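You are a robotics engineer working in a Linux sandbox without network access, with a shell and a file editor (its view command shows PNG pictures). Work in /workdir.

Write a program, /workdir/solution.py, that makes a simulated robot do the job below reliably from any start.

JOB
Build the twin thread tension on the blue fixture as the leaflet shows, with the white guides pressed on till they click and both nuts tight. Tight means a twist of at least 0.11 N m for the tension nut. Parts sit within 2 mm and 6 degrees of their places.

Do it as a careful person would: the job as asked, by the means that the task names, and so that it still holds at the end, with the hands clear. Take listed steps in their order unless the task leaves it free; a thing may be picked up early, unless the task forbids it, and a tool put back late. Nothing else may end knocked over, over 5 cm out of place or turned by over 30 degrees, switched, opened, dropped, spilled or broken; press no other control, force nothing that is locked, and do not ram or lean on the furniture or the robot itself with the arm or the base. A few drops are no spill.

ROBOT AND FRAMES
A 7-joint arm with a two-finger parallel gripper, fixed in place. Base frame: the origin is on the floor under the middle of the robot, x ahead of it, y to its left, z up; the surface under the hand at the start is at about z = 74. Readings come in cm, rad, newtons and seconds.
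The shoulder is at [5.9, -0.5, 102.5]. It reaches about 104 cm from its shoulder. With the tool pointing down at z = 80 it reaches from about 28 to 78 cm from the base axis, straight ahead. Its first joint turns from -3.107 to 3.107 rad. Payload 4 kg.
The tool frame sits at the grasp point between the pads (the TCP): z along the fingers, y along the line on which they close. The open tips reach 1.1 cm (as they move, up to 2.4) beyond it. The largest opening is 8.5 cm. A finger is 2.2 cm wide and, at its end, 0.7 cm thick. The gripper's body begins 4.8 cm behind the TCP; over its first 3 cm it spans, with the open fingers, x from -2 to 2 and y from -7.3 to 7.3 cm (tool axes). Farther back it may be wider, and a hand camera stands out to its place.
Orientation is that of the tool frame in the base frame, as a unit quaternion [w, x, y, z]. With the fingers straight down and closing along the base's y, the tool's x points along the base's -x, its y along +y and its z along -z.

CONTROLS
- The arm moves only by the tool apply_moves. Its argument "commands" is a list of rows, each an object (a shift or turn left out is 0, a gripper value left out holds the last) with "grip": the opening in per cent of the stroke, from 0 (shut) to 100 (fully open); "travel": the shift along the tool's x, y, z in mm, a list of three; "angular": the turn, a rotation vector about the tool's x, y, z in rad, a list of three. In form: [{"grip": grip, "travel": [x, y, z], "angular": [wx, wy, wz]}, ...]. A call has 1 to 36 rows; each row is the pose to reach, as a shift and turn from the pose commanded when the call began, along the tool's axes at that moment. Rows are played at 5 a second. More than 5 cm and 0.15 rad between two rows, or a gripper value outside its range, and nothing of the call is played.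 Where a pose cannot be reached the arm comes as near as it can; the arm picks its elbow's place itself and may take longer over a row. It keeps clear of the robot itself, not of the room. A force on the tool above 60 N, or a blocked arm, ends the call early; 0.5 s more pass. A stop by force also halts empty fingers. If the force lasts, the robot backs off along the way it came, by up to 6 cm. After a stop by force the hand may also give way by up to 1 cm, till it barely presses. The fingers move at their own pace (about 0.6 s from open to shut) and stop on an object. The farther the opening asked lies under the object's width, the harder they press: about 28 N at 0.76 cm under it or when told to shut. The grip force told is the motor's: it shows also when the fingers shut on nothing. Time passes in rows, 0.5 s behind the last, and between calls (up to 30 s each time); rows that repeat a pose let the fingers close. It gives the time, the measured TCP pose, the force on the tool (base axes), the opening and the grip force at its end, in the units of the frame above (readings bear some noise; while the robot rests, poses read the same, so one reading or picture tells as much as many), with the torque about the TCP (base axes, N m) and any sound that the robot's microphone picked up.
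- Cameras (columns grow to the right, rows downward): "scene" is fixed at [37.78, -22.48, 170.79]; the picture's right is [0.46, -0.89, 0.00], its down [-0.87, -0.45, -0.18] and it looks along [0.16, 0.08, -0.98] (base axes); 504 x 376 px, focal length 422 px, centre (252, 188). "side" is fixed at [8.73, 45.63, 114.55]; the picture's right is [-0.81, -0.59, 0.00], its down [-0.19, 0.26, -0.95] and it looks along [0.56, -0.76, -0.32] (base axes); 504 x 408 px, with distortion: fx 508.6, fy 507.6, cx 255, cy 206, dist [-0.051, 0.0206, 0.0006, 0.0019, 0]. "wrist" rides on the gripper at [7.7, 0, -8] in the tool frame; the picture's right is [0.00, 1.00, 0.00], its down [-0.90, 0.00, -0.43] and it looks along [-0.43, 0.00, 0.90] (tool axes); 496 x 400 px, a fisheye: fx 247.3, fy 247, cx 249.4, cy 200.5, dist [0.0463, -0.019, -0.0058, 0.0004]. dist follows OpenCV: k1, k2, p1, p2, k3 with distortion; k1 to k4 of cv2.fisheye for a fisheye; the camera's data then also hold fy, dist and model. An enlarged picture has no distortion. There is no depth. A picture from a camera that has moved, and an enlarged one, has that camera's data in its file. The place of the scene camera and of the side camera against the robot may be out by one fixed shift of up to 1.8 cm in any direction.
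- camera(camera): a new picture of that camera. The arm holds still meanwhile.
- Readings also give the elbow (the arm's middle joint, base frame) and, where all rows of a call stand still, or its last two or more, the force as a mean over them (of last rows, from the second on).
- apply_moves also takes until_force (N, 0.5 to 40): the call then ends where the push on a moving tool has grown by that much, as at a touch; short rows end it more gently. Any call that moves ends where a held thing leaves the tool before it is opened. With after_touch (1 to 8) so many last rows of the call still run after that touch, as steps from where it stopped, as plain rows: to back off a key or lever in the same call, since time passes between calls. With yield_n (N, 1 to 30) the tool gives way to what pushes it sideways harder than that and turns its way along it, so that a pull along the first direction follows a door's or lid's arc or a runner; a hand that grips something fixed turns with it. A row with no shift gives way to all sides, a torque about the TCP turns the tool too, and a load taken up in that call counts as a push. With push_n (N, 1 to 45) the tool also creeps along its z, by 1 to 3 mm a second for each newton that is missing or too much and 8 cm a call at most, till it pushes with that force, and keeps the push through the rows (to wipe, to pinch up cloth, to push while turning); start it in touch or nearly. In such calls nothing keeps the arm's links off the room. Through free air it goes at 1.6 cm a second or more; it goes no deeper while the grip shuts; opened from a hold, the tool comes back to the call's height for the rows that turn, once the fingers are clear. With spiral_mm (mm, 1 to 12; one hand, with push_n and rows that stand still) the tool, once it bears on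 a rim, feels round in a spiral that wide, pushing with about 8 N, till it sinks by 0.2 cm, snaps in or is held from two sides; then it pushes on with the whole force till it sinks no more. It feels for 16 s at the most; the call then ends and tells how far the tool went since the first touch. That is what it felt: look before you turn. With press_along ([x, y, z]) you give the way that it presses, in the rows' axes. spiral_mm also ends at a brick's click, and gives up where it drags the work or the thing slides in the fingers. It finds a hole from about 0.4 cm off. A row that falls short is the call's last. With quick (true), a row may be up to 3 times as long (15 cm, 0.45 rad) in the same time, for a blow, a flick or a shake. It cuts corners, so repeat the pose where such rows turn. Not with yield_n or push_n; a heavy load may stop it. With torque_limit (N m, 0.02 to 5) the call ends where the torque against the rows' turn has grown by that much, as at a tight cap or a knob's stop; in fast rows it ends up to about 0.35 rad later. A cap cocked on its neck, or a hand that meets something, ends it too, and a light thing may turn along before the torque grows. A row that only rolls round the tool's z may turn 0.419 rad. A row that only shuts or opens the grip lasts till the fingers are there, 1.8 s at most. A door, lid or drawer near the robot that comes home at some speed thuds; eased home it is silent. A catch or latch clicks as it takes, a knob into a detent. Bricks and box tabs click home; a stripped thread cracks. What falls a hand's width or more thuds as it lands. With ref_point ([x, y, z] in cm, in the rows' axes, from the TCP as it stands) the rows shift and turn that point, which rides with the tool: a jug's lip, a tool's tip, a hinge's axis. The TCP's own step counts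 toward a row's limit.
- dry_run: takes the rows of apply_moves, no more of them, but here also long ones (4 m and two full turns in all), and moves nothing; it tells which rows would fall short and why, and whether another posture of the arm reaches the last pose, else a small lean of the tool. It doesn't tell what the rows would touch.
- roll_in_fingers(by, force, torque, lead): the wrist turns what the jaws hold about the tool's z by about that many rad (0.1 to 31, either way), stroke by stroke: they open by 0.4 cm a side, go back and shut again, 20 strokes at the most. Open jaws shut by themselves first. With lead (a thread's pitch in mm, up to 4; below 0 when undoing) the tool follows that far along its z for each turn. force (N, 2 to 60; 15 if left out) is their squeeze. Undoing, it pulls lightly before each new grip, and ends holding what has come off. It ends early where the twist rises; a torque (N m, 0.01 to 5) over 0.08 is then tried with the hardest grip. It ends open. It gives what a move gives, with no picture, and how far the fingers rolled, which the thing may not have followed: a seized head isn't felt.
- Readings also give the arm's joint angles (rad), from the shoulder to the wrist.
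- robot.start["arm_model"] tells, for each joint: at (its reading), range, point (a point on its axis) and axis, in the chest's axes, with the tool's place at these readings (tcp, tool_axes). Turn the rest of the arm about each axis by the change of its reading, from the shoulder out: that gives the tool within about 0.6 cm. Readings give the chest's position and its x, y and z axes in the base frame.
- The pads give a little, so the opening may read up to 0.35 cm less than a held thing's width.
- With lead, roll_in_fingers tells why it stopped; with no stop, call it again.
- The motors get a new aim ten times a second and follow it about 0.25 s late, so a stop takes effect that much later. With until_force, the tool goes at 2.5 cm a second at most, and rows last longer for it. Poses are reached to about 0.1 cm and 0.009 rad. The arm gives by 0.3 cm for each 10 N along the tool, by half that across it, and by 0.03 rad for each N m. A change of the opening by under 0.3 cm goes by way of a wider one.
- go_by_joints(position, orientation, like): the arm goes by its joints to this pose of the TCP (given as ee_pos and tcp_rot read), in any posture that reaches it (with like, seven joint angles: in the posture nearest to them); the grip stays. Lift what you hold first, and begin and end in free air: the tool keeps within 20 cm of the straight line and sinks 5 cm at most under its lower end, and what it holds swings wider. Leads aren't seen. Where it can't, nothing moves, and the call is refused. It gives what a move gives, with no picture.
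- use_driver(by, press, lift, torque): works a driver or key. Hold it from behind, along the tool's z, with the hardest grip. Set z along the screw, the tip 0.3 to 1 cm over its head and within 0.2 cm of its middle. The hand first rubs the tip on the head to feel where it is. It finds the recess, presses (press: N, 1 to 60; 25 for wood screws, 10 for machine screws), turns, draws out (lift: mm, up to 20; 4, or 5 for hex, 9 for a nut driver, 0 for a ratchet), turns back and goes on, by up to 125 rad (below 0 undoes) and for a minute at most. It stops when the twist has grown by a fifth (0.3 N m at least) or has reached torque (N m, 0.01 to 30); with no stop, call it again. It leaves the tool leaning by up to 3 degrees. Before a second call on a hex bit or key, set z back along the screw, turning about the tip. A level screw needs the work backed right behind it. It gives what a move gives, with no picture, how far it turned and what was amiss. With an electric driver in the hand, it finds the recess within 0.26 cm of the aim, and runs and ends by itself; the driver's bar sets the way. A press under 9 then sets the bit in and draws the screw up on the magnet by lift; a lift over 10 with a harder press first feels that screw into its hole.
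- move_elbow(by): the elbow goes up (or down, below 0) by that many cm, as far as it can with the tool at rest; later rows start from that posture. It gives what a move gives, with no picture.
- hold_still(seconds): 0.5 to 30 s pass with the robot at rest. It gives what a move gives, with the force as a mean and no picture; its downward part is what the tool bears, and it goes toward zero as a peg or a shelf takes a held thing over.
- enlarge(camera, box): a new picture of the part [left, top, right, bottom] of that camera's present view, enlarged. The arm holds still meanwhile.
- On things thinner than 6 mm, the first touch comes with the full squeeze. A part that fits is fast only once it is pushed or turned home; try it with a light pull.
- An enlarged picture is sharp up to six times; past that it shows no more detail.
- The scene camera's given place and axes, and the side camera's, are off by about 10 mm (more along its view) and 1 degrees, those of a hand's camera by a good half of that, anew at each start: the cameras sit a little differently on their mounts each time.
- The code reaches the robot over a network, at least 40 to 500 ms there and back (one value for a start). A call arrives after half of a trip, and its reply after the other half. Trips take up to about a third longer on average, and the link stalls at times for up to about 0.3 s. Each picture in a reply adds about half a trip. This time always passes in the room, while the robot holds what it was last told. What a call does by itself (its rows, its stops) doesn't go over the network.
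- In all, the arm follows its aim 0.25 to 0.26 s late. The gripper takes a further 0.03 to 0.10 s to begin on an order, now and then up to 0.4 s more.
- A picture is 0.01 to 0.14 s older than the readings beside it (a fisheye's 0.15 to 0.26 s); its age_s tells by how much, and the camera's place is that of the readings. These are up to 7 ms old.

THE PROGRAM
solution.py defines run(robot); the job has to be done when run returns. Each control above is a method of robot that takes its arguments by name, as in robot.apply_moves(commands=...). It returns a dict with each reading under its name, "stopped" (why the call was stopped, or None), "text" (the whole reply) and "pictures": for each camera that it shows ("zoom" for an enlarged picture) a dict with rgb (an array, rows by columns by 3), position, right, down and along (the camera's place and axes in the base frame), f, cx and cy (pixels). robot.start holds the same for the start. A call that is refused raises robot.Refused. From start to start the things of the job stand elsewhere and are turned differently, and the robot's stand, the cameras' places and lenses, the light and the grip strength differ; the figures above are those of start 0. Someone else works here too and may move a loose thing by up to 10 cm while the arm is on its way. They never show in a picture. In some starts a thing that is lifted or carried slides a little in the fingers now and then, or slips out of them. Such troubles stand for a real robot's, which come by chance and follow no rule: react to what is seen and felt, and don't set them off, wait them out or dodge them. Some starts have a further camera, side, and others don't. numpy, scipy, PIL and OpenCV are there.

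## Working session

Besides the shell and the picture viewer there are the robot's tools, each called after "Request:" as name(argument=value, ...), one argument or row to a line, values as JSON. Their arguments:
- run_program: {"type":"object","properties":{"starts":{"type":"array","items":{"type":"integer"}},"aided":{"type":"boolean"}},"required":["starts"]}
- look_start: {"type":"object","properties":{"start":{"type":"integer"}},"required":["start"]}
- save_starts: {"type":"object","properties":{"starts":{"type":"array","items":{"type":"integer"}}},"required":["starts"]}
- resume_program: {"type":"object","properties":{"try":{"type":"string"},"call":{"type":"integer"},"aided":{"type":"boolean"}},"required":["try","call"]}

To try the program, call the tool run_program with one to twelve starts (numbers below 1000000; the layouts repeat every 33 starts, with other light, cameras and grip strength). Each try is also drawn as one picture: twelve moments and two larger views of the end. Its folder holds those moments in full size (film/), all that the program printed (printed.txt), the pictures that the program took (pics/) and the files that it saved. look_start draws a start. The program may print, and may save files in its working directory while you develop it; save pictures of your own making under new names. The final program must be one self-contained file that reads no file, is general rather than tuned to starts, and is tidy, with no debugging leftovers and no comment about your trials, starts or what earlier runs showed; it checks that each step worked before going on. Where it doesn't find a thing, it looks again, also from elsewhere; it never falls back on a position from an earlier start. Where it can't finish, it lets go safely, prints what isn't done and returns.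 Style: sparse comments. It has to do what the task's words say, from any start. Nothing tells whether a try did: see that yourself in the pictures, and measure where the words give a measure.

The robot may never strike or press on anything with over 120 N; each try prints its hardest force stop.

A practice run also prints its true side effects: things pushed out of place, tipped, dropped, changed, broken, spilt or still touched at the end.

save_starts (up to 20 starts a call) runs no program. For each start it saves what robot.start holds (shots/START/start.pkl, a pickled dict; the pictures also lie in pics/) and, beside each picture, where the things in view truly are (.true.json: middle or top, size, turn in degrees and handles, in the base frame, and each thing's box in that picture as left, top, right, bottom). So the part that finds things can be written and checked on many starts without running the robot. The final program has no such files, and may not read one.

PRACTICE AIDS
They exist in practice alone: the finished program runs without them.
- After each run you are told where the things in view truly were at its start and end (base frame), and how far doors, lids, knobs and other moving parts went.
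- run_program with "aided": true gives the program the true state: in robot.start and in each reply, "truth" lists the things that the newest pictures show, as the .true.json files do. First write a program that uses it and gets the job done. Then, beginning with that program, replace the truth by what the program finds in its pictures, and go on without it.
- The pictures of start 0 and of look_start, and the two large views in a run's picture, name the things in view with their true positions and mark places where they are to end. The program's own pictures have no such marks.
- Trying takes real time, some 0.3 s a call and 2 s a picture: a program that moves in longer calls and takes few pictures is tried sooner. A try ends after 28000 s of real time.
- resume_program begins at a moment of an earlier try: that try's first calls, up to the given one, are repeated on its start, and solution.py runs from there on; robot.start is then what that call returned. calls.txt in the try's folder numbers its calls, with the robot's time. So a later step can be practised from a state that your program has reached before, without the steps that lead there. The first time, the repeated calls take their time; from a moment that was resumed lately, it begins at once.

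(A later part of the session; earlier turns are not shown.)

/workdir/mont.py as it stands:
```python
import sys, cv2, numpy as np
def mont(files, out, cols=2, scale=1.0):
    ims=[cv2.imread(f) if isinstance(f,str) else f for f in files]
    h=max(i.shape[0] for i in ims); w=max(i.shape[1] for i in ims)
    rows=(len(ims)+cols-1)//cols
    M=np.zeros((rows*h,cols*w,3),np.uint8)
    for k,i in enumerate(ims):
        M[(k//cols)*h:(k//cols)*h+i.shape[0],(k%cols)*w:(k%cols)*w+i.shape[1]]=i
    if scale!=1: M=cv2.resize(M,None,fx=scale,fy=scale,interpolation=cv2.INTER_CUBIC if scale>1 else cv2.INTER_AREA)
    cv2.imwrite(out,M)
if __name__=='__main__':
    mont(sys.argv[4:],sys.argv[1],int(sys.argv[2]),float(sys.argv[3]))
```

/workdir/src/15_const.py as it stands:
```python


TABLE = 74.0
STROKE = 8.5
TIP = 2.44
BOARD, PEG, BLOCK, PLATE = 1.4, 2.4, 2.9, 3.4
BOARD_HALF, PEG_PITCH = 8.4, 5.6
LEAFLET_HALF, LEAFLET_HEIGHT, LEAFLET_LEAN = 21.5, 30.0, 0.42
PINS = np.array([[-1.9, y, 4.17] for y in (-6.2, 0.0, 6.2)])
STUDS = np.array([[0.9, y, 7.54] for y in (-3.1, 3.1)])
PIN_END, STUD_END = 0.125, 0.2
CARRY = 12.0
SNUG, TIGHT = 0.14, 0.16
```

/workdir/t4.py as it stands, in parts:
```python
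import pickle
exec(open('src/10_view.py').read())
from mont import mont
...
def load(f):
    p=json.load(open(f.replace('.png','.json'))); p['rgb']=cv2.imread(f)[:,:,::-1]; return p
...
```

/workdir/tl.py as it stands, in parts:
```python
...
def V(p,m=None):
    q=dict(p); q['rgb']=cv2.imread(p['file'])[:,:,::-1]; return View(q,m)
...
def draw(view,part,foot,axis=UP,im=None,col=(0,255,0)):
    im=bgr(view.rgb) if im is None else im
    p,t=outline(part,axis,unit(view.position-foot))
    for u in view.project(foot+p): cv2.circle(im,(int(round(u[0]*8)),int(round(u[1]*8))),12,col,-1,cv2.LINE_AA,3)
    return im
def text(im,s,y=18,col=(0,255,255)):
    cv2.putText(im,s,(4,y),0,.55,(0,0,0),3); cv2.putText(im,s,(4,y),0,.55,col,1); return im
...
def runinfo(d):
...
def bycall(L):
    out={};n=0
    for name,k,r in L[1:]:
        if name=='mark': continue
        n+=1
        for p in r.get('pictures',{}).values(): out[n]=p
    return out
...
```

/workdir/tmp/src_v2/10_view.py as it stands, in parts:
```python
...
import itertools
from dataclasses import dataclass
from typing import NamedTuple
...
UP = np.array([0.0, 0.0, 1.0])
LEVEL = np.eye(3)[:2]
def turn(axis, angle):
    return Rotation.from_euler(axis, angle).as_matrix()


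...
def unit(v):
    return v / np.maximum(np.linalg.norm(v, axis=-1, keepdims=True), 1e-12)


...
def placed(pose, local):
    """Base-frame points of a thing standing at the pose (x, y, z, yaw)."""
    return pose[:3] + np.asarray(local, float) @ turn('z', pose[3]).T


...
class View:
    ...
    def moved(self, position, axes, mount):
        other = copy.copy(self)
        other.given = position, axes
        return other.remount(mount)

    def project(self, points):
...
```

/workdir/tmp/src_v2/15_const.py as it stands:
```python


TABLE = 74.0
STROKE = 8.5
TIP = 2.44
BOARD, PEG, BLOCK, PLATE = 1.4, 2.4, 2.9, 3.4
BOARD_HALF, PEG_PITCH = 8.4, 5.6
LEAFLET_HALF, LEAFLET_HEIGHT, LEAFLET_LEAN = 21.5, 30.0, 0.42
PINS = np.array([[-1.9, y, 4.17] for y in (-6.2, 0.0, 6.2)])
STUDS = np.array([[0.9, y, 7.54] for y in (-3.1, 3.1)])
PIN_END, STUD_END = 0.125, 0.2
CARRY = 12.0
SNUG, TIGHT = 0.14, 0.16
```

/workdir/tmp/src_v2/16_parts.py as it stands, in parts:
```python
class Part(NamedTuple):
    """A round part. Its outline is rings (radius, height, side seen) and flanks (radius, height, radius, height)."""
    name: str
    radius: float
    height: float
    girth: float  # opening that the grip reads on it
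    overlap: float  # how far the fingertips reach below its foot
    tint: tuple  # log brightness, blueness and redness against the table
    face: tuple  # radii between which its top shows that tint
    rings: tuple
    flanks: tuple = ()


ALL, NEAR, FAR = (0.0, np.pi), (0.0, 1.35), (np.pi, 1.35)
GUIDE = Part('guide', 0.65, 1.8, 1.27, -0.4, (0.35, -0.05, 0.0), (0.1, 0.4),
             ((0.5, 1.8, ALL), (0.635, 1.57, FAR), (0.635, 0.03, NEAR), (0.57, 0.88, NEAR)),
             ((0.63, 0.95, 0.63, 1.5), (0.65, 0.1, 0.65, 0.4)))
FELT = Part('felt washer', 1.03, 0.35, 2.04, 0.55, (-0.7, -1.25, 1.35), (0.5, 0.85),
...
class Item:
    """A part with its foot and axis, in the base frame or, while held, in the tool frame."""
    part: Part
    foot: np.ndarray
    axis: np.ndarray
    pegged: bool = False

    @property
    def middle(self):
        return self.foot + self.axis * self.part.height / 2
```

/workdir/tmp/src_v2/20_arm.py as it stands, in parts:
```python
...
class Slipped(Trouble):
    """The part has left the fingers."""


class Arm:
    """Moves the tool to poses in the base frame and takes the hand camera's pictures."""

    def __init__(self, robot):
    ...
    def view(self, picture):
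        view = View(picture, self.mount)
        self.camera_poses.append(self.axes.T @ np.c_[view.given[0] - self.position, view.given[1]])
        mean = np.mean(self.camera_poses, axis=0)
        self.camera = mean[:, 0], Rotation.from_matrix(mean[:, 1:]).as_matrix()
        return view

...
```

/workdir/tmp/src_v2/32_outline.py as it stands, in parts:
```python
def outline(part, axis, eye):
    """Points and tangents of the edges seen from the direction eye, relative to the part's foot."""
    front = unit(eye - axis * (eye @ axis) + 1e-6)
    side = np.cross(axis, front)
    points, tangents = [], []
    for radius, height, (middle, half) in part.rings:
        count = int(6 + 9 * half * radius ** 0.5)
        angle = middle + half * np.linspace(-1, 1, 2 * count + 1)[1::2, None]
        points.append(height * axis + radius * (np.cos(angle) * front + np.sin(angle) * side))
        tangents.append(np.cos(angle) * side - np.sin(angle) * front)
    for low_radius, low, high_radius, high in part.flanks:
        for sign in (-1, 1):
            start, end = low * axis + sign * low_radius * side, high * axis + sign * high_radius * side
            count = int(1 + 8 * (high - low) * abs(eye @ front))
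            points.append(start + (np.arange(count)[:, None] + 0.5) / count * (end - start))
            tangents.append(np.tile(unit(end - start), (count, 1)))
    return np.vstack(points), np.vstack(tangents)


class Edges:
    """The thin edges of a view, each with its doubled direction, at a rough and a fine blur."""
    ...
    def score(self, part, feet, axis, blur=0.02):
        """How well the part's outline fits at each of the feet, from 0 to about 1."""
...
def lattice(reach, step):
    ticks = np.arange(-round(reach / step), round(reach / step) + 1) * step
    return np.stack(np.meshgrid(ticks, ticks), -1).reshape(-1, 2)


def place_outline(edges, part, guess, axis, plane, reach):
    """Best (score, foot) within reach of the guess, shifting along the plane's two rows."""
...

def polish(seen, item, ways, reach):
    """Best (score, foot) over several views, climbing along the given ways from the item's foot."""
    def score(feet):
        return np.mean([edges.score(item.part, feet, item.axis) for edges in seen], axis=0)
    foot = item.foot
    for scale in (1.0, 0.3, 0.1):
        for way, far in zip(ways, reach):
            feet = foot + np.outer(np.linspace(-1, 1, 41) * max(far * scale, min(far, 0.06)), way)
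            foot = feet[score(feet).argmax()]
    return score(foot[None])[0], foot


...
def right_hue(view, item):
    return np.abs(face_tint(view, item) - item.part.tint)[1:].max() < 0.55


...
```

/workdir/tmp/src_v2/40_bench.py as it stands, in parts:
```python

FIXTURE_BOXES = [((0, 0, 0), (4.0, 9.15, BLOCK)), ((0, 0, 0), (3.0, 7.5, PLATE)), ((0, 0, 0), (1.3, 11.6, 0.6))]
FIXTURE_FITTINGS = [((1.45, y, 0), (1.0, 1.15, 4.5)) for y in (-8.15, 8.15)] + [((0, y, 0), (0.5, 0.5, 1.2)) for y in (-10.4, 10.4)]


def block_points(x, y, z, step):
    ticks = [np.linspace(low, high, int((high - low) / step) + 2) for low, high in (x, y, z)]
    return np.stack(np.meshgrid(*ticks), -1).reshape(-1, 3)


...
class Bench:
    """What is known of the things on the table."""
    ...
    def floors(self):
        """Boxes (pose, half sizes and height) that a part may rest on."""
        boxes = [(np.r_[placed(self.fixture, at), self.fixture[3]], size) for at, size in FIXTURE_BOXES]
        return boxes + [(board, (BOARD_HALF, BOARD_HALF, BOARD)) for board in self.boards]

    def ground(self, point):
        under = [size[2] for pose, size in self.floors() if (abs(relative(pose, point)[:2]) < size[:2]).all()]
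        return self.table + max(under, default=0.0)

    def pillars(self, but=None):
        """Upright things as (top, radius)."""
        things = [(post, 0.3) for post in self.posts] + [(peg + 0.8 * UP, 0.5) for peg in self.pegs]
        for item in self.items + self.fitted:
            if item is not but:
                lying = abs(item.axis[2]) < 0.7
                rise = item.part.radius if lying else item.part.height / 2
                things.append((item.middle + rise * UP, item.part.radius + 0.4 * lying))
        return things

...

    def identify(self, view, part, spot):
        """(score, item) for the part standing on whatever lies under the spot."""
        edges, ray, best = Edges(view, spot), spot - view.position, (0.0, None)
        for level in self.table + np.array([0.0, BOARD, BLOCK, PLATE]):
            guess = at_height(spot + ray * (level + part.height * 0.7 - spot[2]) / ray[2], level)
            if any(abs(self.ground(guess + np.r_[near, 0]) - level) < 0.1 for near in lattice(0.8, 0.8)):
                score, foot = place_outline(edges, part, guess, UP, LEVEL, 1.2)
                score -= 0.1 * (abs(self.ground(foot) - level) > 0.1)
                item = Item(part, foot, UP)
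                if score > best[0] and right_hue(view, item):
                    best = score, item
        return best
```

View /workdir/tmp/m.png

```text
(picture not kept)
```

```bash
cd /workdir && ls tmp/src_v2 && cat > t27.py <<'EOF'
from tl import *
sets=[]
for d,ns,c,yaw in (('runs/017_start14',(102,105,122,125,110,119),[71.3,20.3,74.65],None),('runs/017_start22',(101,104,112,115,109),[67,19.7,74.65],None)):
    L,mount,fx=runinfo(d); P=bycall(L); c=np.array(c); c[2]=fx[2]+.65
    sets.append(([Edges(V(P[n],mount),c) for n in ns],c))
def mk(p):
    r0,h1,rg,hg,h2,r2,h3,r3,h4,rh=p
    return GUIDE._replace(rings=((r0,0.0,ALL),(rh,0.0,ALL),(0.645,h1,NEAR),(r2,h2,NEAR),(r3,h4,NEAR)),flanks=((0.645,0.05,0.645,h1),(0.64,h2,0.64,h3),(0.64,h3,r3,h4)))
p=np.array([.62,.6,.5,.8,1.0,.635,1.57,.5,1.8,.2])
poses=[]
for es,c in sets:
    best=(0,)
    for yaw in np.arange(0,6.28,.1):
        ax=turn('z',yaw)[:,0]; s,f=place_outline(es[1],mk(p),c-.9*ax,ax,LEVEL,.3)
        if s>best[0]: best=(s,f,yaw)
    print(best); poses.append(np.r_[best[1],best[2]])
def sc(p,k,q): return np.mean([e.score(mk(p),q[None,:3],turn('z',q[3])[:,0])[0] for e in sets[k][0]])
for it in range(4):
    for k in range(2):
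        for j in range(4):
            ds=np.linspace(-.08,.08,17); poses[k][j]+=ds[np.argmax([sc(p,k,poses[k]+np.eye(4)[j]*d) for d in ds])]
    for j in (0,1,4,5,6,7,8,9):
        ds=np.linspace(-.08,.08,17); p[j]+=ds[np.argmax([sum(sc(p+np.eye(10)[j]*d,k,poses[k]) for k in range(2)) for d in ds])]
    print(p,poses,[round(sc(p,k,poses[k]),2) for k in range(2)])
ims=[]
for (es,c),q in zip(sets,poses):
    for e in es[:4]:
        v=e.view; im=draw(v,mk(p),q[:3],turn('z',q[3])[:,0]); u=v.project(c); s=v.focal[0]/np.linalg.norm(c-v.position); r=int(1.5*s)
        ims.append(cv2.resize(cv2.getRectSubPix(im,(2*r,2*r),tuple(u)),(330,330),interpolation=cv2.INTER_CUBIC))
mont(ims,'tmp/m.png',4)
EOF
python3 t27.py
```

```text
10_view.py
15_const.py
16_parts.py
20_arm.py
30_find.py
32_outline.py
35_calib.py
40_bench.py
50_scout.py
60_job.py
(np.float64(0.6235637688971079), array([70.932, 19.518, 74.671]), np.float64(1.1))
(np.float64(0.7012396514015263), array([66.936, 18.722, 74.652]), np.float64(1.5))
[0.61  0.61  0.5   0.8   1.    0.635 1.65  0.49  1.8   0.21 ] [array([70.912, 19.528, 74.651,  1.08 ]), array([66.906, 18.722, 74.642,  1.51 ])] [np.float64(0.53), np.float64(0.53)]
[0.61  0.61  0.5   0.8   1.    0.635 1.68  0.49  1.8   0.21 ] [array([70.902, 19.538, 74.641,  1.07 ]), array([66.916, 18.722, 74.642,  1.52 ])] [np.float64(0.56), np.float64(0.55)]
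[0.61  0.61  0.5   0.8   1.    0.635 1.68  0.49  1.8   0.21 ] [array([70.902, 19.538, 74.641,  1.07 ]), array([66.916, 18.722, 74.642,  1.52 ])] [np.float64(0.56), np.float64(0.55)]
[0.61  0.61  0.5   0.8   1.    0.635 1.68  0.49  1.8   0.21 ] [array([70.902, 19.538, 74.641,  1.07 ]), array([66.916, 18.722, 74.642,  1.52 ])] [np.float64(0.56), np.float64(0.55)]
```

View /workdir/tmp/m.png

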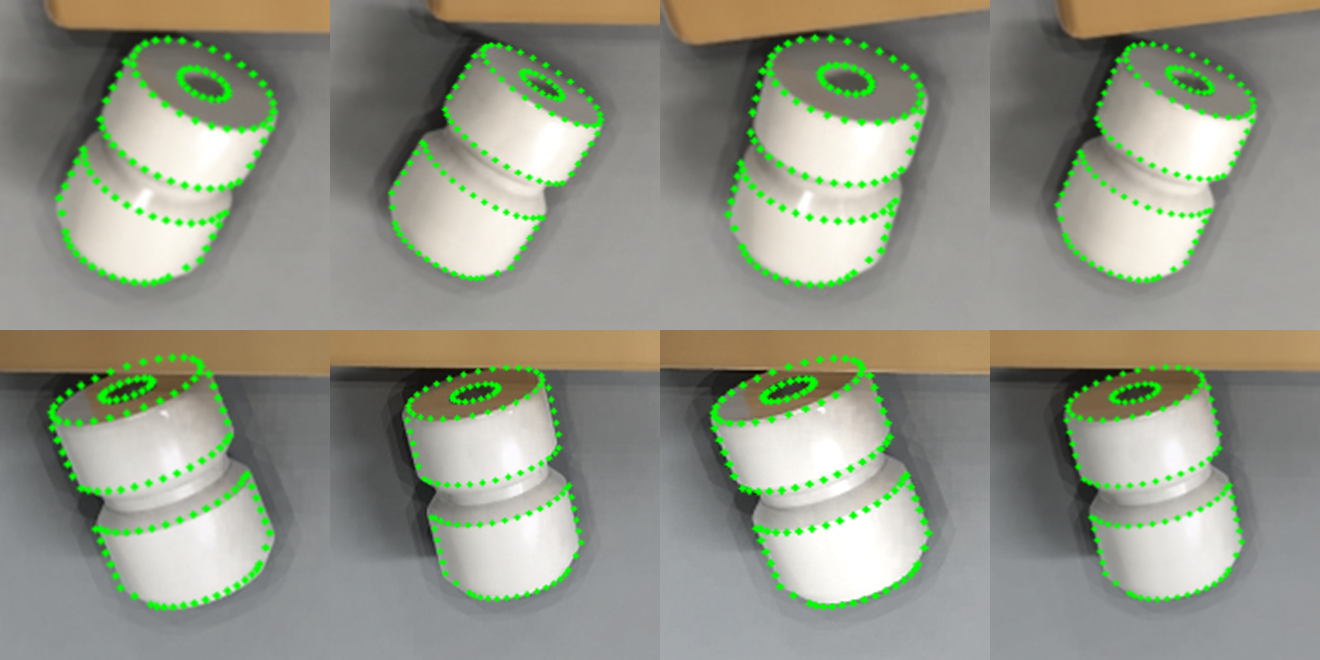

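```bash
cd /workdir && cat > t28.py <<'EOF'
from tl import *
D=[]
for d in sorted(glob.glob('runs/01[67]_*')):
    try: L,mount,fx=runinfo(d)
    except Exception as e: print(d,e); continue
    last=None; cur=None
    for name,a,r in L[1:]:
        if name=='mark':
            if a[0]=='identify' and a[1]=='guide': D.append(dict(kind='id',d=d,p=[last],mount=mount,fx=fx,spot=a[2]))
            if a[0]=='held' and a[1]=='guide': D.append(dict(kind='held',d=d,p=[last],mount=mount,fx=fx,foot=a[2],axis=a[3],cam=a[4]))
            cur=None
            if a[0]=='measure' and a[1][0]=='guide': cur=dict(kind='meas',d=d,p=[],mount=mount,fx=fx,foot=a[1][1]); D.append(cur)
            if a[0]=='on_post' and a[1]=='guide': cur=dict(kind='post',d=d,p=[],mount=mount,fx=fx,post=a[2],seat=a[3]); D.append(cur)
        elif r.get('pictures'):
            last=list(r['pictures'].values())[0]
            if cur is not None: cur['p'].append(last)
pickle.dump(D,open('tmp/guides.pkl','wb'))
from collections import Counter
print(Counter(x['kind'] for x in D))
EOF
python3 t28.py
cat > t29.py <<'EOF'
from tl import *
import __main__, tl
D=pickle.load(open('tmp/guides.pkl','rb'))
old=outline
PROFILE=np.array([(0.21,0),(0.62,0.01),(0.645,0.6),(0.5,0.8),(0.635,1.0),(0.635,1.62),(0.5,1.8)])
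def generic(rings,flanks):
    return GUIDE._replace(name='gen',rings=tuple((r,h,ALL) for r,h in rings),flanks=flanks)
def new(part,axis,eye):
    p,t=old(part,axis,eye)
    if part.name!='gen': return p,t
    s=p[:,None]+np.linspace(.08,1.5,12)[:,None]*eye
    h=s@axis; r=np.linalg.norm(s-h[...,None]*axis,axis=-1)
    ok=~(r<np.interp(h,PROFILE[1:,1],PROFILE[1:,0],-1,-1)-.015).any(1)
    return p[ok],t[ok]
tl.outline=new
FL=((0.645,0.05,0.645,0.6),(0.635,1.0,0.635,1.6))
M={'old':GUIDE,'all':generic([(0.21,0),(0.625,0.0),(0.645,0.6),(0.635,1.0),(0.635,1.6),(0.5,1.8)],FL),
 'no1.6':generic([(0.21,0),(0.625,0.0),(0.645,0.6),(0.635,1.0),(0.5,1.8)],FL),
 'no1.0':generic([(0.21,0),(0.625,0.0),(0.645,0.6),(0.635,1.6),(0.5,1.8)],FL),
 'no.6':generic([(0.21,0),(0.625,0.0),(0.635,1.0),(0.635,1.6),(0.5,1.8)],FL)}
if __name__=='__main__':
  R={}
  for x in D:
    if x['d'][-2:] in('14','22','17') or x['kind']=='id': continue
    for p in x['p']:
        v=V(p,x['mount'])
        if x['kind']=='held': v=v.moved(*x['cam'],x['mount']); g,ax=x['foot'],x['axis']
        else: g,ax=x.get('foot',x.get('seat')),UP
        e=Edges(v,g+.9*ax); r={k:place_outline(e,m,g,ax,LEVEL,.4) for k,m in M.items()}
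        if r['old'][0]<.25: continue
        for k in M: R.setdefault((x['kind'],k),[]).append(np.r_[r[k][0],(r[k][1]-r['old'][1])[:2]])
  for k in sorted(R):
    a=np.array(R[k]); print(k,len(a),np.percentile(a[:,0],[0,10,50,100]).round(2),'shift',a[:,1:].mean(0).round(3),np.abs(a[:,1:]).max(0).round(3))
EOF
python3 t29.py
```

```text
Counter({'meas': 93, 'held': 93, 'id': 83, 'post': 70})
('held', 'all') 60 [0.42 0.53 0.6  0.72] shift [ 0.004 -0.   ] [0.02 0.03]
('held', 'no.6') 60 [0.43 0.56 0.64 0.75] shift [ 0.004 -0.   ] [0.02 0.03]
('held', 'no1.0') 60 [0.42 0.52 0.58 0.71] shift [ 0.001 -0.001] [0.02 0.03]
('held', 'no1.6') 60 [0.48 0.59 0.66 0.8 ] shift [ 0.006 -0.   ] [0.02 0.03]
('held', 'old') 60 [0.44 0.6  0.69 0.79] shift [0. 0.] [0. 0.]
('meas', 'all') 130 [0.51 0.61 0.67 0.76] shift [-0.016  0.002] [0.04 0.02]
('meas', 'no.6') 130 [0.54 0.58 0.66 0.75] shift [-0.011  0.001] [0.04 0.02]
('meas', 'no1.0') 130 [0.5  0.63 0.7  0.78] shift [-0.014  0.002] [0.03 0.02]
('meas', 'no1.6') 130 [0.5  0.63 0.7  0.81] shift [-0.018  0.002] [0.05 0.03]
('meas', 'old') 130 [0.56 0.63 0.7  0.81] shift [0. 0.] [0. 0.]
('post', 'all') 60 [0.45 0.55 0.63 0.71] shift [-0.007  0.001] [0.02 0.01]
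('post', 'no.6') 60 [0.45 0.52 0.59 0.67] shift [-0.004 -0.002] [0.01 0.01]
('post', 'no1.0') 60 [0.48 0.57 0.65 0.72] shift [-0.007  0.001] [0.02 0.01]
('post', 'no1.6') 60 [0.44 0.59 0.69 0.77] shift [-0.005  0.   ] [0.02 0.01]
('post', 'old') 60 [0.53 0.63 0.71 0.82] shift [0. 0.] [0. 0.]
```

```bash
cd /workdir && python3 - <<'EOF'
import re
def sub(f,a,b,n=1):
    s=open(f).read(); assert s.count(a)>=1,(f,a); open(f,'w').write(s.replace(a,b) if n==0 else s.replace(a,b,n))
f='src/16_parts.py'
sub(f,"    flanks: tuple = ()\n","    flanks: tuple = ()\n    body: tuple = ()  # heights and radii of a part that is looked for in any attitude\n")
sub(f,"""             ((0.5, 1.8, ALL), (0.635, 1.57, FAR), (0.635, 0.03, NEAR), (0.57, 0.88, NEAR)),
             ((0.63, 0.95, 0.63, 1.5), (0.65, 0.1, 0.65, 0.4)))""",
"""             ((0.5, 1.8, ALL), (0.635, 1.58, FAR), (0.635, 1.0, NEAR), (0.645, 0.6, NEAR), (0.625, 0.0, ALL), (0.21, 0.0, ALL)),
             ((0.635, 1.0, 0.635, 1.6), (0.645, 0.05, 0.645, 0.6)),
             ((0.01, 0.6, 0.8, 1.0, 1.6, 1.79), (0.61, 0.63, 0.49, 0.62, 0.62, 0.49)))""")
sub(f,"from dataclasses import dataclass","from dataclasses import dataclass") if False else None
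sub('src/10_view.py',"from dataclasses import dataclass","from dataclasses import dataclass, field")
sub(f,'''    pegged: bool = False

    @property
    def middle(self):
        return self.foot + self.axis * self.part.height / 2
''','''    pegged: bool = False
    failed: list = field(default_factory=list)

    @property
    def middle(self):
        return self.foot + self.axis * self.part.height / 2

    @property
    def half_height(self):
        return abs(self.axis[2]) * self.part.height / 2 + np.hypot(*self.axis[:2]) * self.part.radius

    def turned(self, axis):
        return Item(self.part, self.middle - axis * self.part.height / 2, axis)
''')
sub(f,'''    """The part has left the fingers."""
''','''    """The part has left the fingers."""


class Askew(Trouble):
    """The part sits so in the fingers that it cannot be put on its post."""
''')
f='src/32_outline.py'
sub(f,"""    return np.vstack(points), np.vstack(tangents)
""","""    points, tangents = np.vstack(points), np.vstack(tangents)
    if not part.body:
        return points, tangents
    rays = points[:, None] + np.linspace(0.08, 1.5, 12)[:, None] * eye
    hidden = (np.linalg.norm(np.cross(rays, axis), axis=-1) < np.interp(rays @ axis, *part.body, -1, -1)).any(1)
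    return points[~hidden], tangents[~hidden]
""")
sub(f,'''def polish(''','''def find_axis(seen, item, reach):
    """The axis at which the item's outline fits the views best: upright, unless another fits clearly better."""
    def rough(axis):
        feet = item.turned(axis).foot + lattice(reach, 0.08) @ LEVEL
        return np.mean([edges.score(item.part, feet, axis, 0.05).max() for edges in seen])

    def fine(axis):
        return np.mean([place_outline(edges, item.part, item.turned(axis).foot, axis, LEVEL, reach)[0] for edges in seen])

    def climb(axis):
        for step in (0.16, 0.08, 0.04):
            across = unit(np.cross(axis, UP + 1e-3))
            ways = 0, across, -across, np.cross(axis, across), np.cross(across, axis)
            axis = max((unit(axis + step * way) for way in ways), key=fine)
        return axis
    if not item.part.body or fine(UP) > 0.62:
        return UP
    axes = [turn('z', yaw) @ turn('y', tilt)[:, 2] for tilt in np.arange(1, 8) * np.pi / 8
            for yaw in np.arange(0, 6.2, 0.3 / np.sin(tilt))]
    axis = max(map(climb, sorted(axes, key=rough)[-3:]), key=fine)
    return max([(0.07, UP), (0.03, -UP), (0.03, unit(axis * [1, 1, 0])), (0.0, axis)], key=lambda pair: pair[0] + fine(pair[1]))[1]


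def polish(''')
f='src/40_bench.py'
sub(f,"""FIXTURE_BOXES = [((0, 0, 0), (4.0, 9.15, BLOCK)), ((0, 0, 0), (3.0, 7.5, PLATE)), ((0, 0, 0), (1.3, 11.6, 0.6))]
FIXTURE_FITTINGS = [((1.45, y, 0), (1.0, 1.15, 4.5)) for y in (-8.15, 8.15)] + [((0, y, 0), (0.5, 0.5, 1.2)) for y in (-10.4, 10.4)]
""","""FIXTURE_BOXES = [(4.0, 9.45, BLOCK), (3.0, 7.5, PLATE), (1.2, 11.65, TAB)]
FIXTURE_FITTINGS = [((1.5, y, 0), (0.95, 1.15, 4.2)) for y in (-8.15, 8.15)] + [((0, y, 0), (0.5, 0.5, 1.0)) for y in (-10.65, 10.65)]
""")
sub(f,"""        boxes = [(np.r_[placed(self.fixture, at), self.fixture[3]], size) for at, size in FIXTURE_BOXES]
        return boxes + [(board, (BOARD_HALF, BOARD_HALF, BOARD)) for board in self.boards]
""","""        return [(self.fixture, size) for size in FIXTURE_BOXES] + [(board, (BOARD_HALF, BOARD_HALF, BOARD)) for board in self.boards]
""")
sub(f,"""            if item is not but:
                lying = abs(item.axis[2]) < 0.7
                rise = item.part.radius if lying else item.part.height / 2
                things.append((item.middle + rise * UP, item.part.radius + 0.4 * lying))
""","""            if item is not but:
                things.append((item.middle + item.half_height * UP, item.part.radius + 0.4 * np.hypot(*item.axis[:2])))
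""")
s=open(f).read(); i=s.index("    def identify(")
s=s[:i]+'''    def identify(self, view, part, spot):
        """(score, item) for the part resting on whatever lies under the spot."""
        edges, ray, best = Edges(view, spot), spot - view.position, (0.0, None)
        rough = Item(part, spot - part.height / 2 * UP, UP)
        rough = rough.turned(find_axis([edges], rough, 1.0))
        for level in self.table + np.array([0.0, TAB, BOARD, BLOCK, PLATE]):
            shift = ray * (level + rough.half_height - spot[2]) / ray[2]
            if any(abs(self.ground(spot + shift + np.r_[near, 0]) - level) < 0.1 for near in lattice(0.8, 0.8)):
                score, foot = place_outline(edges, part, rough.foot + shift, rough.axis, LEVEL, 1.2)
                item = Item(part, foot, rough.axis)
                score -= 0.1 * (abs(self.ground(item.middle) - level) > 0.1)
                if score > best[0] and right_hue(view, item):
                    best = score, item
        return best
'''
open(f,'w').write(s)
sub('src/15_const.py',"BOARD, PEG, BLOCK, PLATE = 1.4, 2.4, 2.9, 3.4","TAB, BOARD, PEG, BLOCK, PLATE = 0.6, 1.4, 2.4, 2.9, 3.4")
EOF
cat > t30.py <<'EOF'
from tl import *
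from multiprocessing import Pool
D=pickle.load(open('tmp/guides.pkl','rb'))
def job(x):
    t=time.process_time(); vs=[V(p,x['mount']) for p in x['p']]
    if x['kind']=='id':
        b=Bench(x['fx']); s,it=b.identify(vs[0],GUIDE,x['spot'])
        return f"id {x['d'][-2:]} {x['p'][0]['file'][-12:-9]} {x['spot'].round(1)} {s:.2f} {it and it.middle.round(1)} {'' if not it or it.axis[2]==1 else it.axis.round(2)} t{time.process_time()-t:.1f}",s,it
    it=Item(GUIDE,x['foot'],UP); seen=[Edges(v,it.middle) for v in vs]; it=it.turned(find_axis(seen,it,1.5))
    s=[place_outline(e,GUIDE,it.foot,it.axis,LEVEL,1.5)[0] for e in seen]
    return f"meas {x['d'][-2:]} {x['p'][0]['file'][-12:-9]} {x['foot'].round(1)} {np.round(s,2)} {'' if it.axis[2]==1 else it.axis.round(2)} t{time.process_time()-t:.1f}",min(s),it
if __name__=='__main__':
    cv2.setNumThreads(1)
    with Pool(2) as p: R=p.map(job,[x for x in D if x['kind'] in('id','meas')],1)
    for k in('id','meas'):
        r=[x for x in R if x[0].startswith(k)]
        print(k,len(r),np.percentile([x[1] for x in r if x[2] and x[2].axis[2]==1],[0,5,25,50,100]).round(2))
        for t,s,it in r:
            if s<(.42 if k=='id' else .5) or it.axis[2]!=1: print(t)
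EOF
OMP_NUM_THREADS=1 OPENBLAS_NUM_THREADS=1 timeout 570 python3 t30.py
```

```text
Traceback (most recent call last):
  File "<stdin>", line 32, in <module>
  File "<stdin>", line 3, in sub
AssertionError: ('src/16_parts.py', '    """The part has left the fingers."""\n')
multiprocessing.pool.RemoteTraceback: 
"""
Traceback (most recent call last):
  File "/workdir/t30.py", line 9, in job
    it=Item(GUIDE,x['foot'],UP); seen=[Edges(v,it.middle) for v in vs]; it=it.turned(find_axis(seen,it,1.5))
                                                                                     ^^^^^^^^^
NameError: name 'find_axis' is not defined. Did you mean: 'find_tip'?
"""

The above exception was the direct cause of the following exception:

Traceback (most recent call last):
  File "/workdir/t30.py", line 14, in <module>
    with Pool(2) as p: R=p.map(job,[x for x in D if x['kind'] in('id','meas')],1)
                         ~~~~~^^^^^^^^^^^^^^^^^^^^^^^^^^^^^^^^^^^^^^^^^^^^^^^^^^^
NameError: name 'find_axis' is not defined
```

```bash
cd /workdir && grep -n "class Slipped" src/* && cat > ed.py <<'EOF'
def sub(f,a,b):
    s=open(f).read(); assert s.count(a)==1,(f,a,s.count(a)); open(f,'w').write(s.replace(a,b))
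def cut(f,start,end,new):
    s=open(f).read(); i=s.index(start); j=s.index(end,i+1) if end else len(s); open(f,'w').write(s[:i]+new+s[j:])
EOF
python3 - <<'EOF'
from ed import *
sub('src/20_arm.py','''    """The part has left the fingers."""
''','''    """The part has left the fingers."""


class Askew(Trouble):
    """The part sits so in the fingers that it cannot be put on its post."""
''')
f='src/32_outline.py'
sub(f,"""    return np.vstack(points), np.vstack(tangents)
""","""    points, tangents = np.vstack(points), np.vstack(tangents)
    if not part.body:
        return points, tangents
    rays = points[:, None] + np.linspace(0.08, 1.5, 12)[:, None] * eye
    hidden = (np.linalg.norm(np.cross(rays, axis), axis=-1) < np.interp(rays @ axis, *part.body, -1, -1)).any(1)
    return points[~hidden], tangents[~hidden]
""")
sub(f,'''def polish(''','''def find_axis(seen, item, reach):
    """The axis at which the item's outline fits the views best: upright, unless another fits clearly better."""
    def rough(axis):
        feet = item.turned(axis).foot + lattice(reach, 0.08) @ LEVEL
        return np.mean([edges.score(item.part, feet, axis, 0.05).max() for edges in seen])

    def fine(axis):
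        return np.mean([place_outline(edges, item.part, item.turned(axis).foot, axis, LEVEL, reach)[0] for edges in seen])

    def climb(axis):
        for step in (0.16, 0.08, 0.04):
            across = unit(np.cross(axis, UP + 1e-3))
            ways = 0, across, -across, np.cross(axis, across), np.cross(across, axis)
            axis = max((unit(axis + step * way) for way in ways), key=fine)
        return axis
    if not item.part.body or fine(UP) > 0.62:
        return UP
    axes = [turn('z', yaw) @ turn('y', tilt)[:, 2] for tilt in np.arange(1, 8) * np.pi / 8
            for yaw in np.arange(0, 6.2, 0.3 / np.sin(tilt))]
    axis = max(map(climb, sorted(axes, key=rough)[-3:]), key=fine)
    return max([(0.07, UP), (0.03, -UP), (0.03, unit(axis * [1, 1, 0])), (0.0, axis)], key=lambda pair: pair[0] + fine(pair[1]))[1]


def polish(''')
f='src/40_bench.py'
cut(f,"FIXTURE_BOXES =","\n\ndef block_points","""FIXTURE_BOXES = [(4.0, 9.45, BLOCK), (3.0, 7.5, PLATE), (1.2, 11.65, TAB)]
FIXTURE_FITTINGS = [((1.5, y, 0), (0.95, 1.15, 4.2)) for y in (-8.15, 8.15)] + [((0, y, 0), (0.5, 0.5, 1.0)) for y in (-10.65, 10.65)]
""")
sub(f,"""        boxes = [(np.r_[placed(self.fixture, at), self.fixture[3]], size) for at, size in FIXTURE_BOXES]
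        return boxes + [(board, (BOARD_HALF, BOARD_HALF, BOARD)) for board in self.boards]
""","""        return [(self.fixture, size) for size in FIXTURE_BOXES] + [(board, (BOARD_HALF, BOARD_HALF, BOARD)) for board in self.boards]
""")
sub(f,"""                lying = abs(item.axis[2]) < 0.7
                rise = item.part.radius if lying else item.part.height / 2
                things.append((item.middle + rise * UP, item.part.radius + 0.4 * lying))
""","""                things.append((item.middle + item.half_height * UP, item.part.radius + 0.4 * np.hypot(*item.axis[:2])))
""")
cut(f,"    def identify(",None,'''    def identify(self, view, part, spot):
        """(score, item) for the part resting on whatever lies under the spot."""
        edges, ray, best = Edges(view, spot), spot - view.position, (0.0, None)
        rough = Item(part, spot - part.height / 2 * UP, UP)
        rough = rough.turned(find_axis([edges], rough, 1.0))
        for level in self.table + np.array([0.0, TAB, BOARD, BLOCK, PLATE]):
            shift = ray * (level + rough.half_height - spot[2]) / ray[2]
            if any(abs(self.ground(spot + shift + np.r_[near, 0]) - level) < 0.1 for near in lattice(0.8, 0.8)):
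                score, foot = place_outline(edges, part, rough.foot + shift, rough.axis, LEVEL, 1.2)
                item = Item(part, foot, rough.axis)
                score -= 0.1 * (abs(self.ground(item.middle) - level) > 0.1)
                if score > best[0] and right_hue(view, item):
                    best = score, item
        return best
''')
sub('src/15_const.py',"BOARD, PEG, BLOCK, PLATE = 1.4, 2.4, 2.9, 3.4","TAB, BOARD, PEG, BLOCK, PLATE = 0.6, 1.4, 2.4, 2.9, 3.4")
EOF
OMP_NUM_THREADS=1 OPENBLAS_NUM_THREADS=1 timeout 570 python3 t30.py
```

```text
src/20_arm.py:7:class Slipped(Trouble):
id 83 [0.38 0.48 0.52 0.56 0.72]
id 39 050 [52.5 22.5 75.3] 0.40 [53.2 21.7 75. ] [ 0.06 -0.87 -0.49] t5.0
id 44 044 [62.2 22.4 75.3] 0.38 [62.  22.1 74.9]  t4.6
id 68 045 [79.6  5.2 75.3] 0.57 [80.   5.  75.2] [ 0.64 -0.23 -0.73] t4.4
id 70 045 [75.1 22.6 75.3] 0.56 [74.8 22.6 75.2] [ 0.65  0.11 -0.75] t4.2
id 14 045 [70.7 20.  75.3] 0.48 [71.1 20.2 74.7] [-0.49 -0.87  0.  ] t4.1
id 14 047 [ 70.9 -13.7  75.3] 0.61 [ 70.8 -13.7  75.1] [ 0.55 -0.42 -0.72] t3.9
id 14 133 [71.1 20.8 75.3] 0.44 [71.1 20.2 74.7] [-0.49 -0.87 -0.  ] t4.0
id 14 135 [79.8 -0.5 75.3] 0.36 [79.1 -0.9 75. ] [ 0.03 -0.93  0.38] t4.4
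id 14 137 [96.2 49.2 75.3] 0.35 [96.8 49.9 75.1] [-0.03  0.72  0.7 ] t4.5
id 14 143 [70.7 20.1 75.3] 0.47 [71.1 20.2 74.7] [-0.49 -0.87  0.  ] t4.2
id 17 046 [55.1  0.2 75.2] 0.50 [55.2  0.2 75.6] [ 0.19 -0.25 -0.95] t4.2
id 22 045 [66.5 19.9 75.3] 0.54 [66.9 19.5 74.7] [ 0.07  1.   -0.  ] t4.0
id 22 132 [66.6 20.  75.3] 0.64 [66.9 19.6 74.7] [ 0.07  1.   -0.  ] t3.8
id 22 200 [50.5 -8.6 75.3] 0.45 [50.5 -8.6 75.1] [-0.19 -0.25  0.95] t3.8
id 22 254 [56.  -8.9 75.3] 0.43 [55.2 -9.  78.5] [-0.77 -0.24  0.59] t4.2
meas 93 [0.01 0.26 0.64 0.68 0.78]
meas 39 137 [74.2 -4.4 74. ] [0.03 0.02]  t18.0
meas 40 073 [60.5 -8.3 74. ] [0.45 0.29] [-0.34 -0.8  -0.49] t18.7
meas 44 073 [ 66.3 -16.3  74. ] [0.04 0.03]  t19.4
meas 66 106 [49.6  0.2 74.1] [0.02 0.02]  t17.8
meas 14 124 [70.9 20.4 74. ] [0.65 0.63] [ 0.47  0.88 -0.  ] t15.7
meas 14 146 [71.  20.7 74. ] [0.64 0.61] [ 0.47  0.88 -0.  ] t15.8
meas 17 089 [55.2  0.1 74. ] [0.43 0.37] [-0.01  0.92  0.38] t16.0
meas 17 104 [55.2  0.2 74.6] [0.34 0.37]  t15.8
meas 17 120 [55.2  0.2 74.6] [0.31 0.36]  t15.4
meas 17 134 [55.2  0.2 74.6] [0.42 0.25]  t15.4
meas 17 147 [55.2  0.2 74.6] [0.3  0.36]  t15.3
meas 17 160 [55.2  0.2 74.6] [0.41 0.35]  t14.9
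meas 17 173 [55.2  0.2 74.6] [0.36 0.35]  t14.4
meas 17 187 [55.2  0.2 74.6] [0.31 0.37]  t14.9
meas 17 201 [55.2  0.2 74.6] [0.31 0.35]  t13.7
meas 17 214 [55.2  0.2 74.6] [0.36 0.36]  t13.6
meas 21 103 [61.8 15.2 74. ] [0.06 0.01]  t15.5
meas 22 123 [66.5 19.6 74. ] [0.63 0.68] [0.03 1.   0.  ] t14.6
meas 22 135 [66.7 19.9 74. ] [0.62 0.67] [0.03 1.   0.  ] t14.8
meas 22 204 [50.4 -8.7 74. ] [0.55 0.47] [ 0.4  -0.3  -0.87] t14.6
meas 22 258 [54.9 -9.  77.4] [0.7  0.73] [-0.79 -0.36  0.49] t14.3
meas 22 305 [54.4 -8.8 78.1] [0.72] [-0.68 -0.18  0.71] t7.1
```

```bash
cd /workdir && cat > t31.py <<'EOF'
from tl import *
D=pickle.load(open('tmp/guides.pkl','rb'))
ims=[]
for x in D:
    key=(x['d'][-2:],x['p'][0]['file'][-12:-9]) if x['p'] else None
    if key in [('22','204'),('22','258'),('22','305'),('40','073'),('17','089'),('22','200'),('68','045'),('39','050'),('14','135'),('14','137')] or (x['kind']=='held' and x['d'][-2:]=='22' and key[1] in('214','269','314')):
        for p in x['p']: ims.append(text(cv2.resize(cv2.imread(p['file']),(280,280),interpolation=cv2.INTER_AREA),f"{x['kind']} {key}"))
print([x['p'][0]['file'][-12:-9] for x in D if x['kind']=='held' and x['d'][-2:]=='22'])
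mont(ims,'tmp/m.png',5)
EOF
python3 t31.py
```

```text
['074', '107', '162', '173', '184', '216', '226', '237', '269', '279', '288', '313', '321', '329', '338', '347', '357', '366', '375', '383', '417']
```

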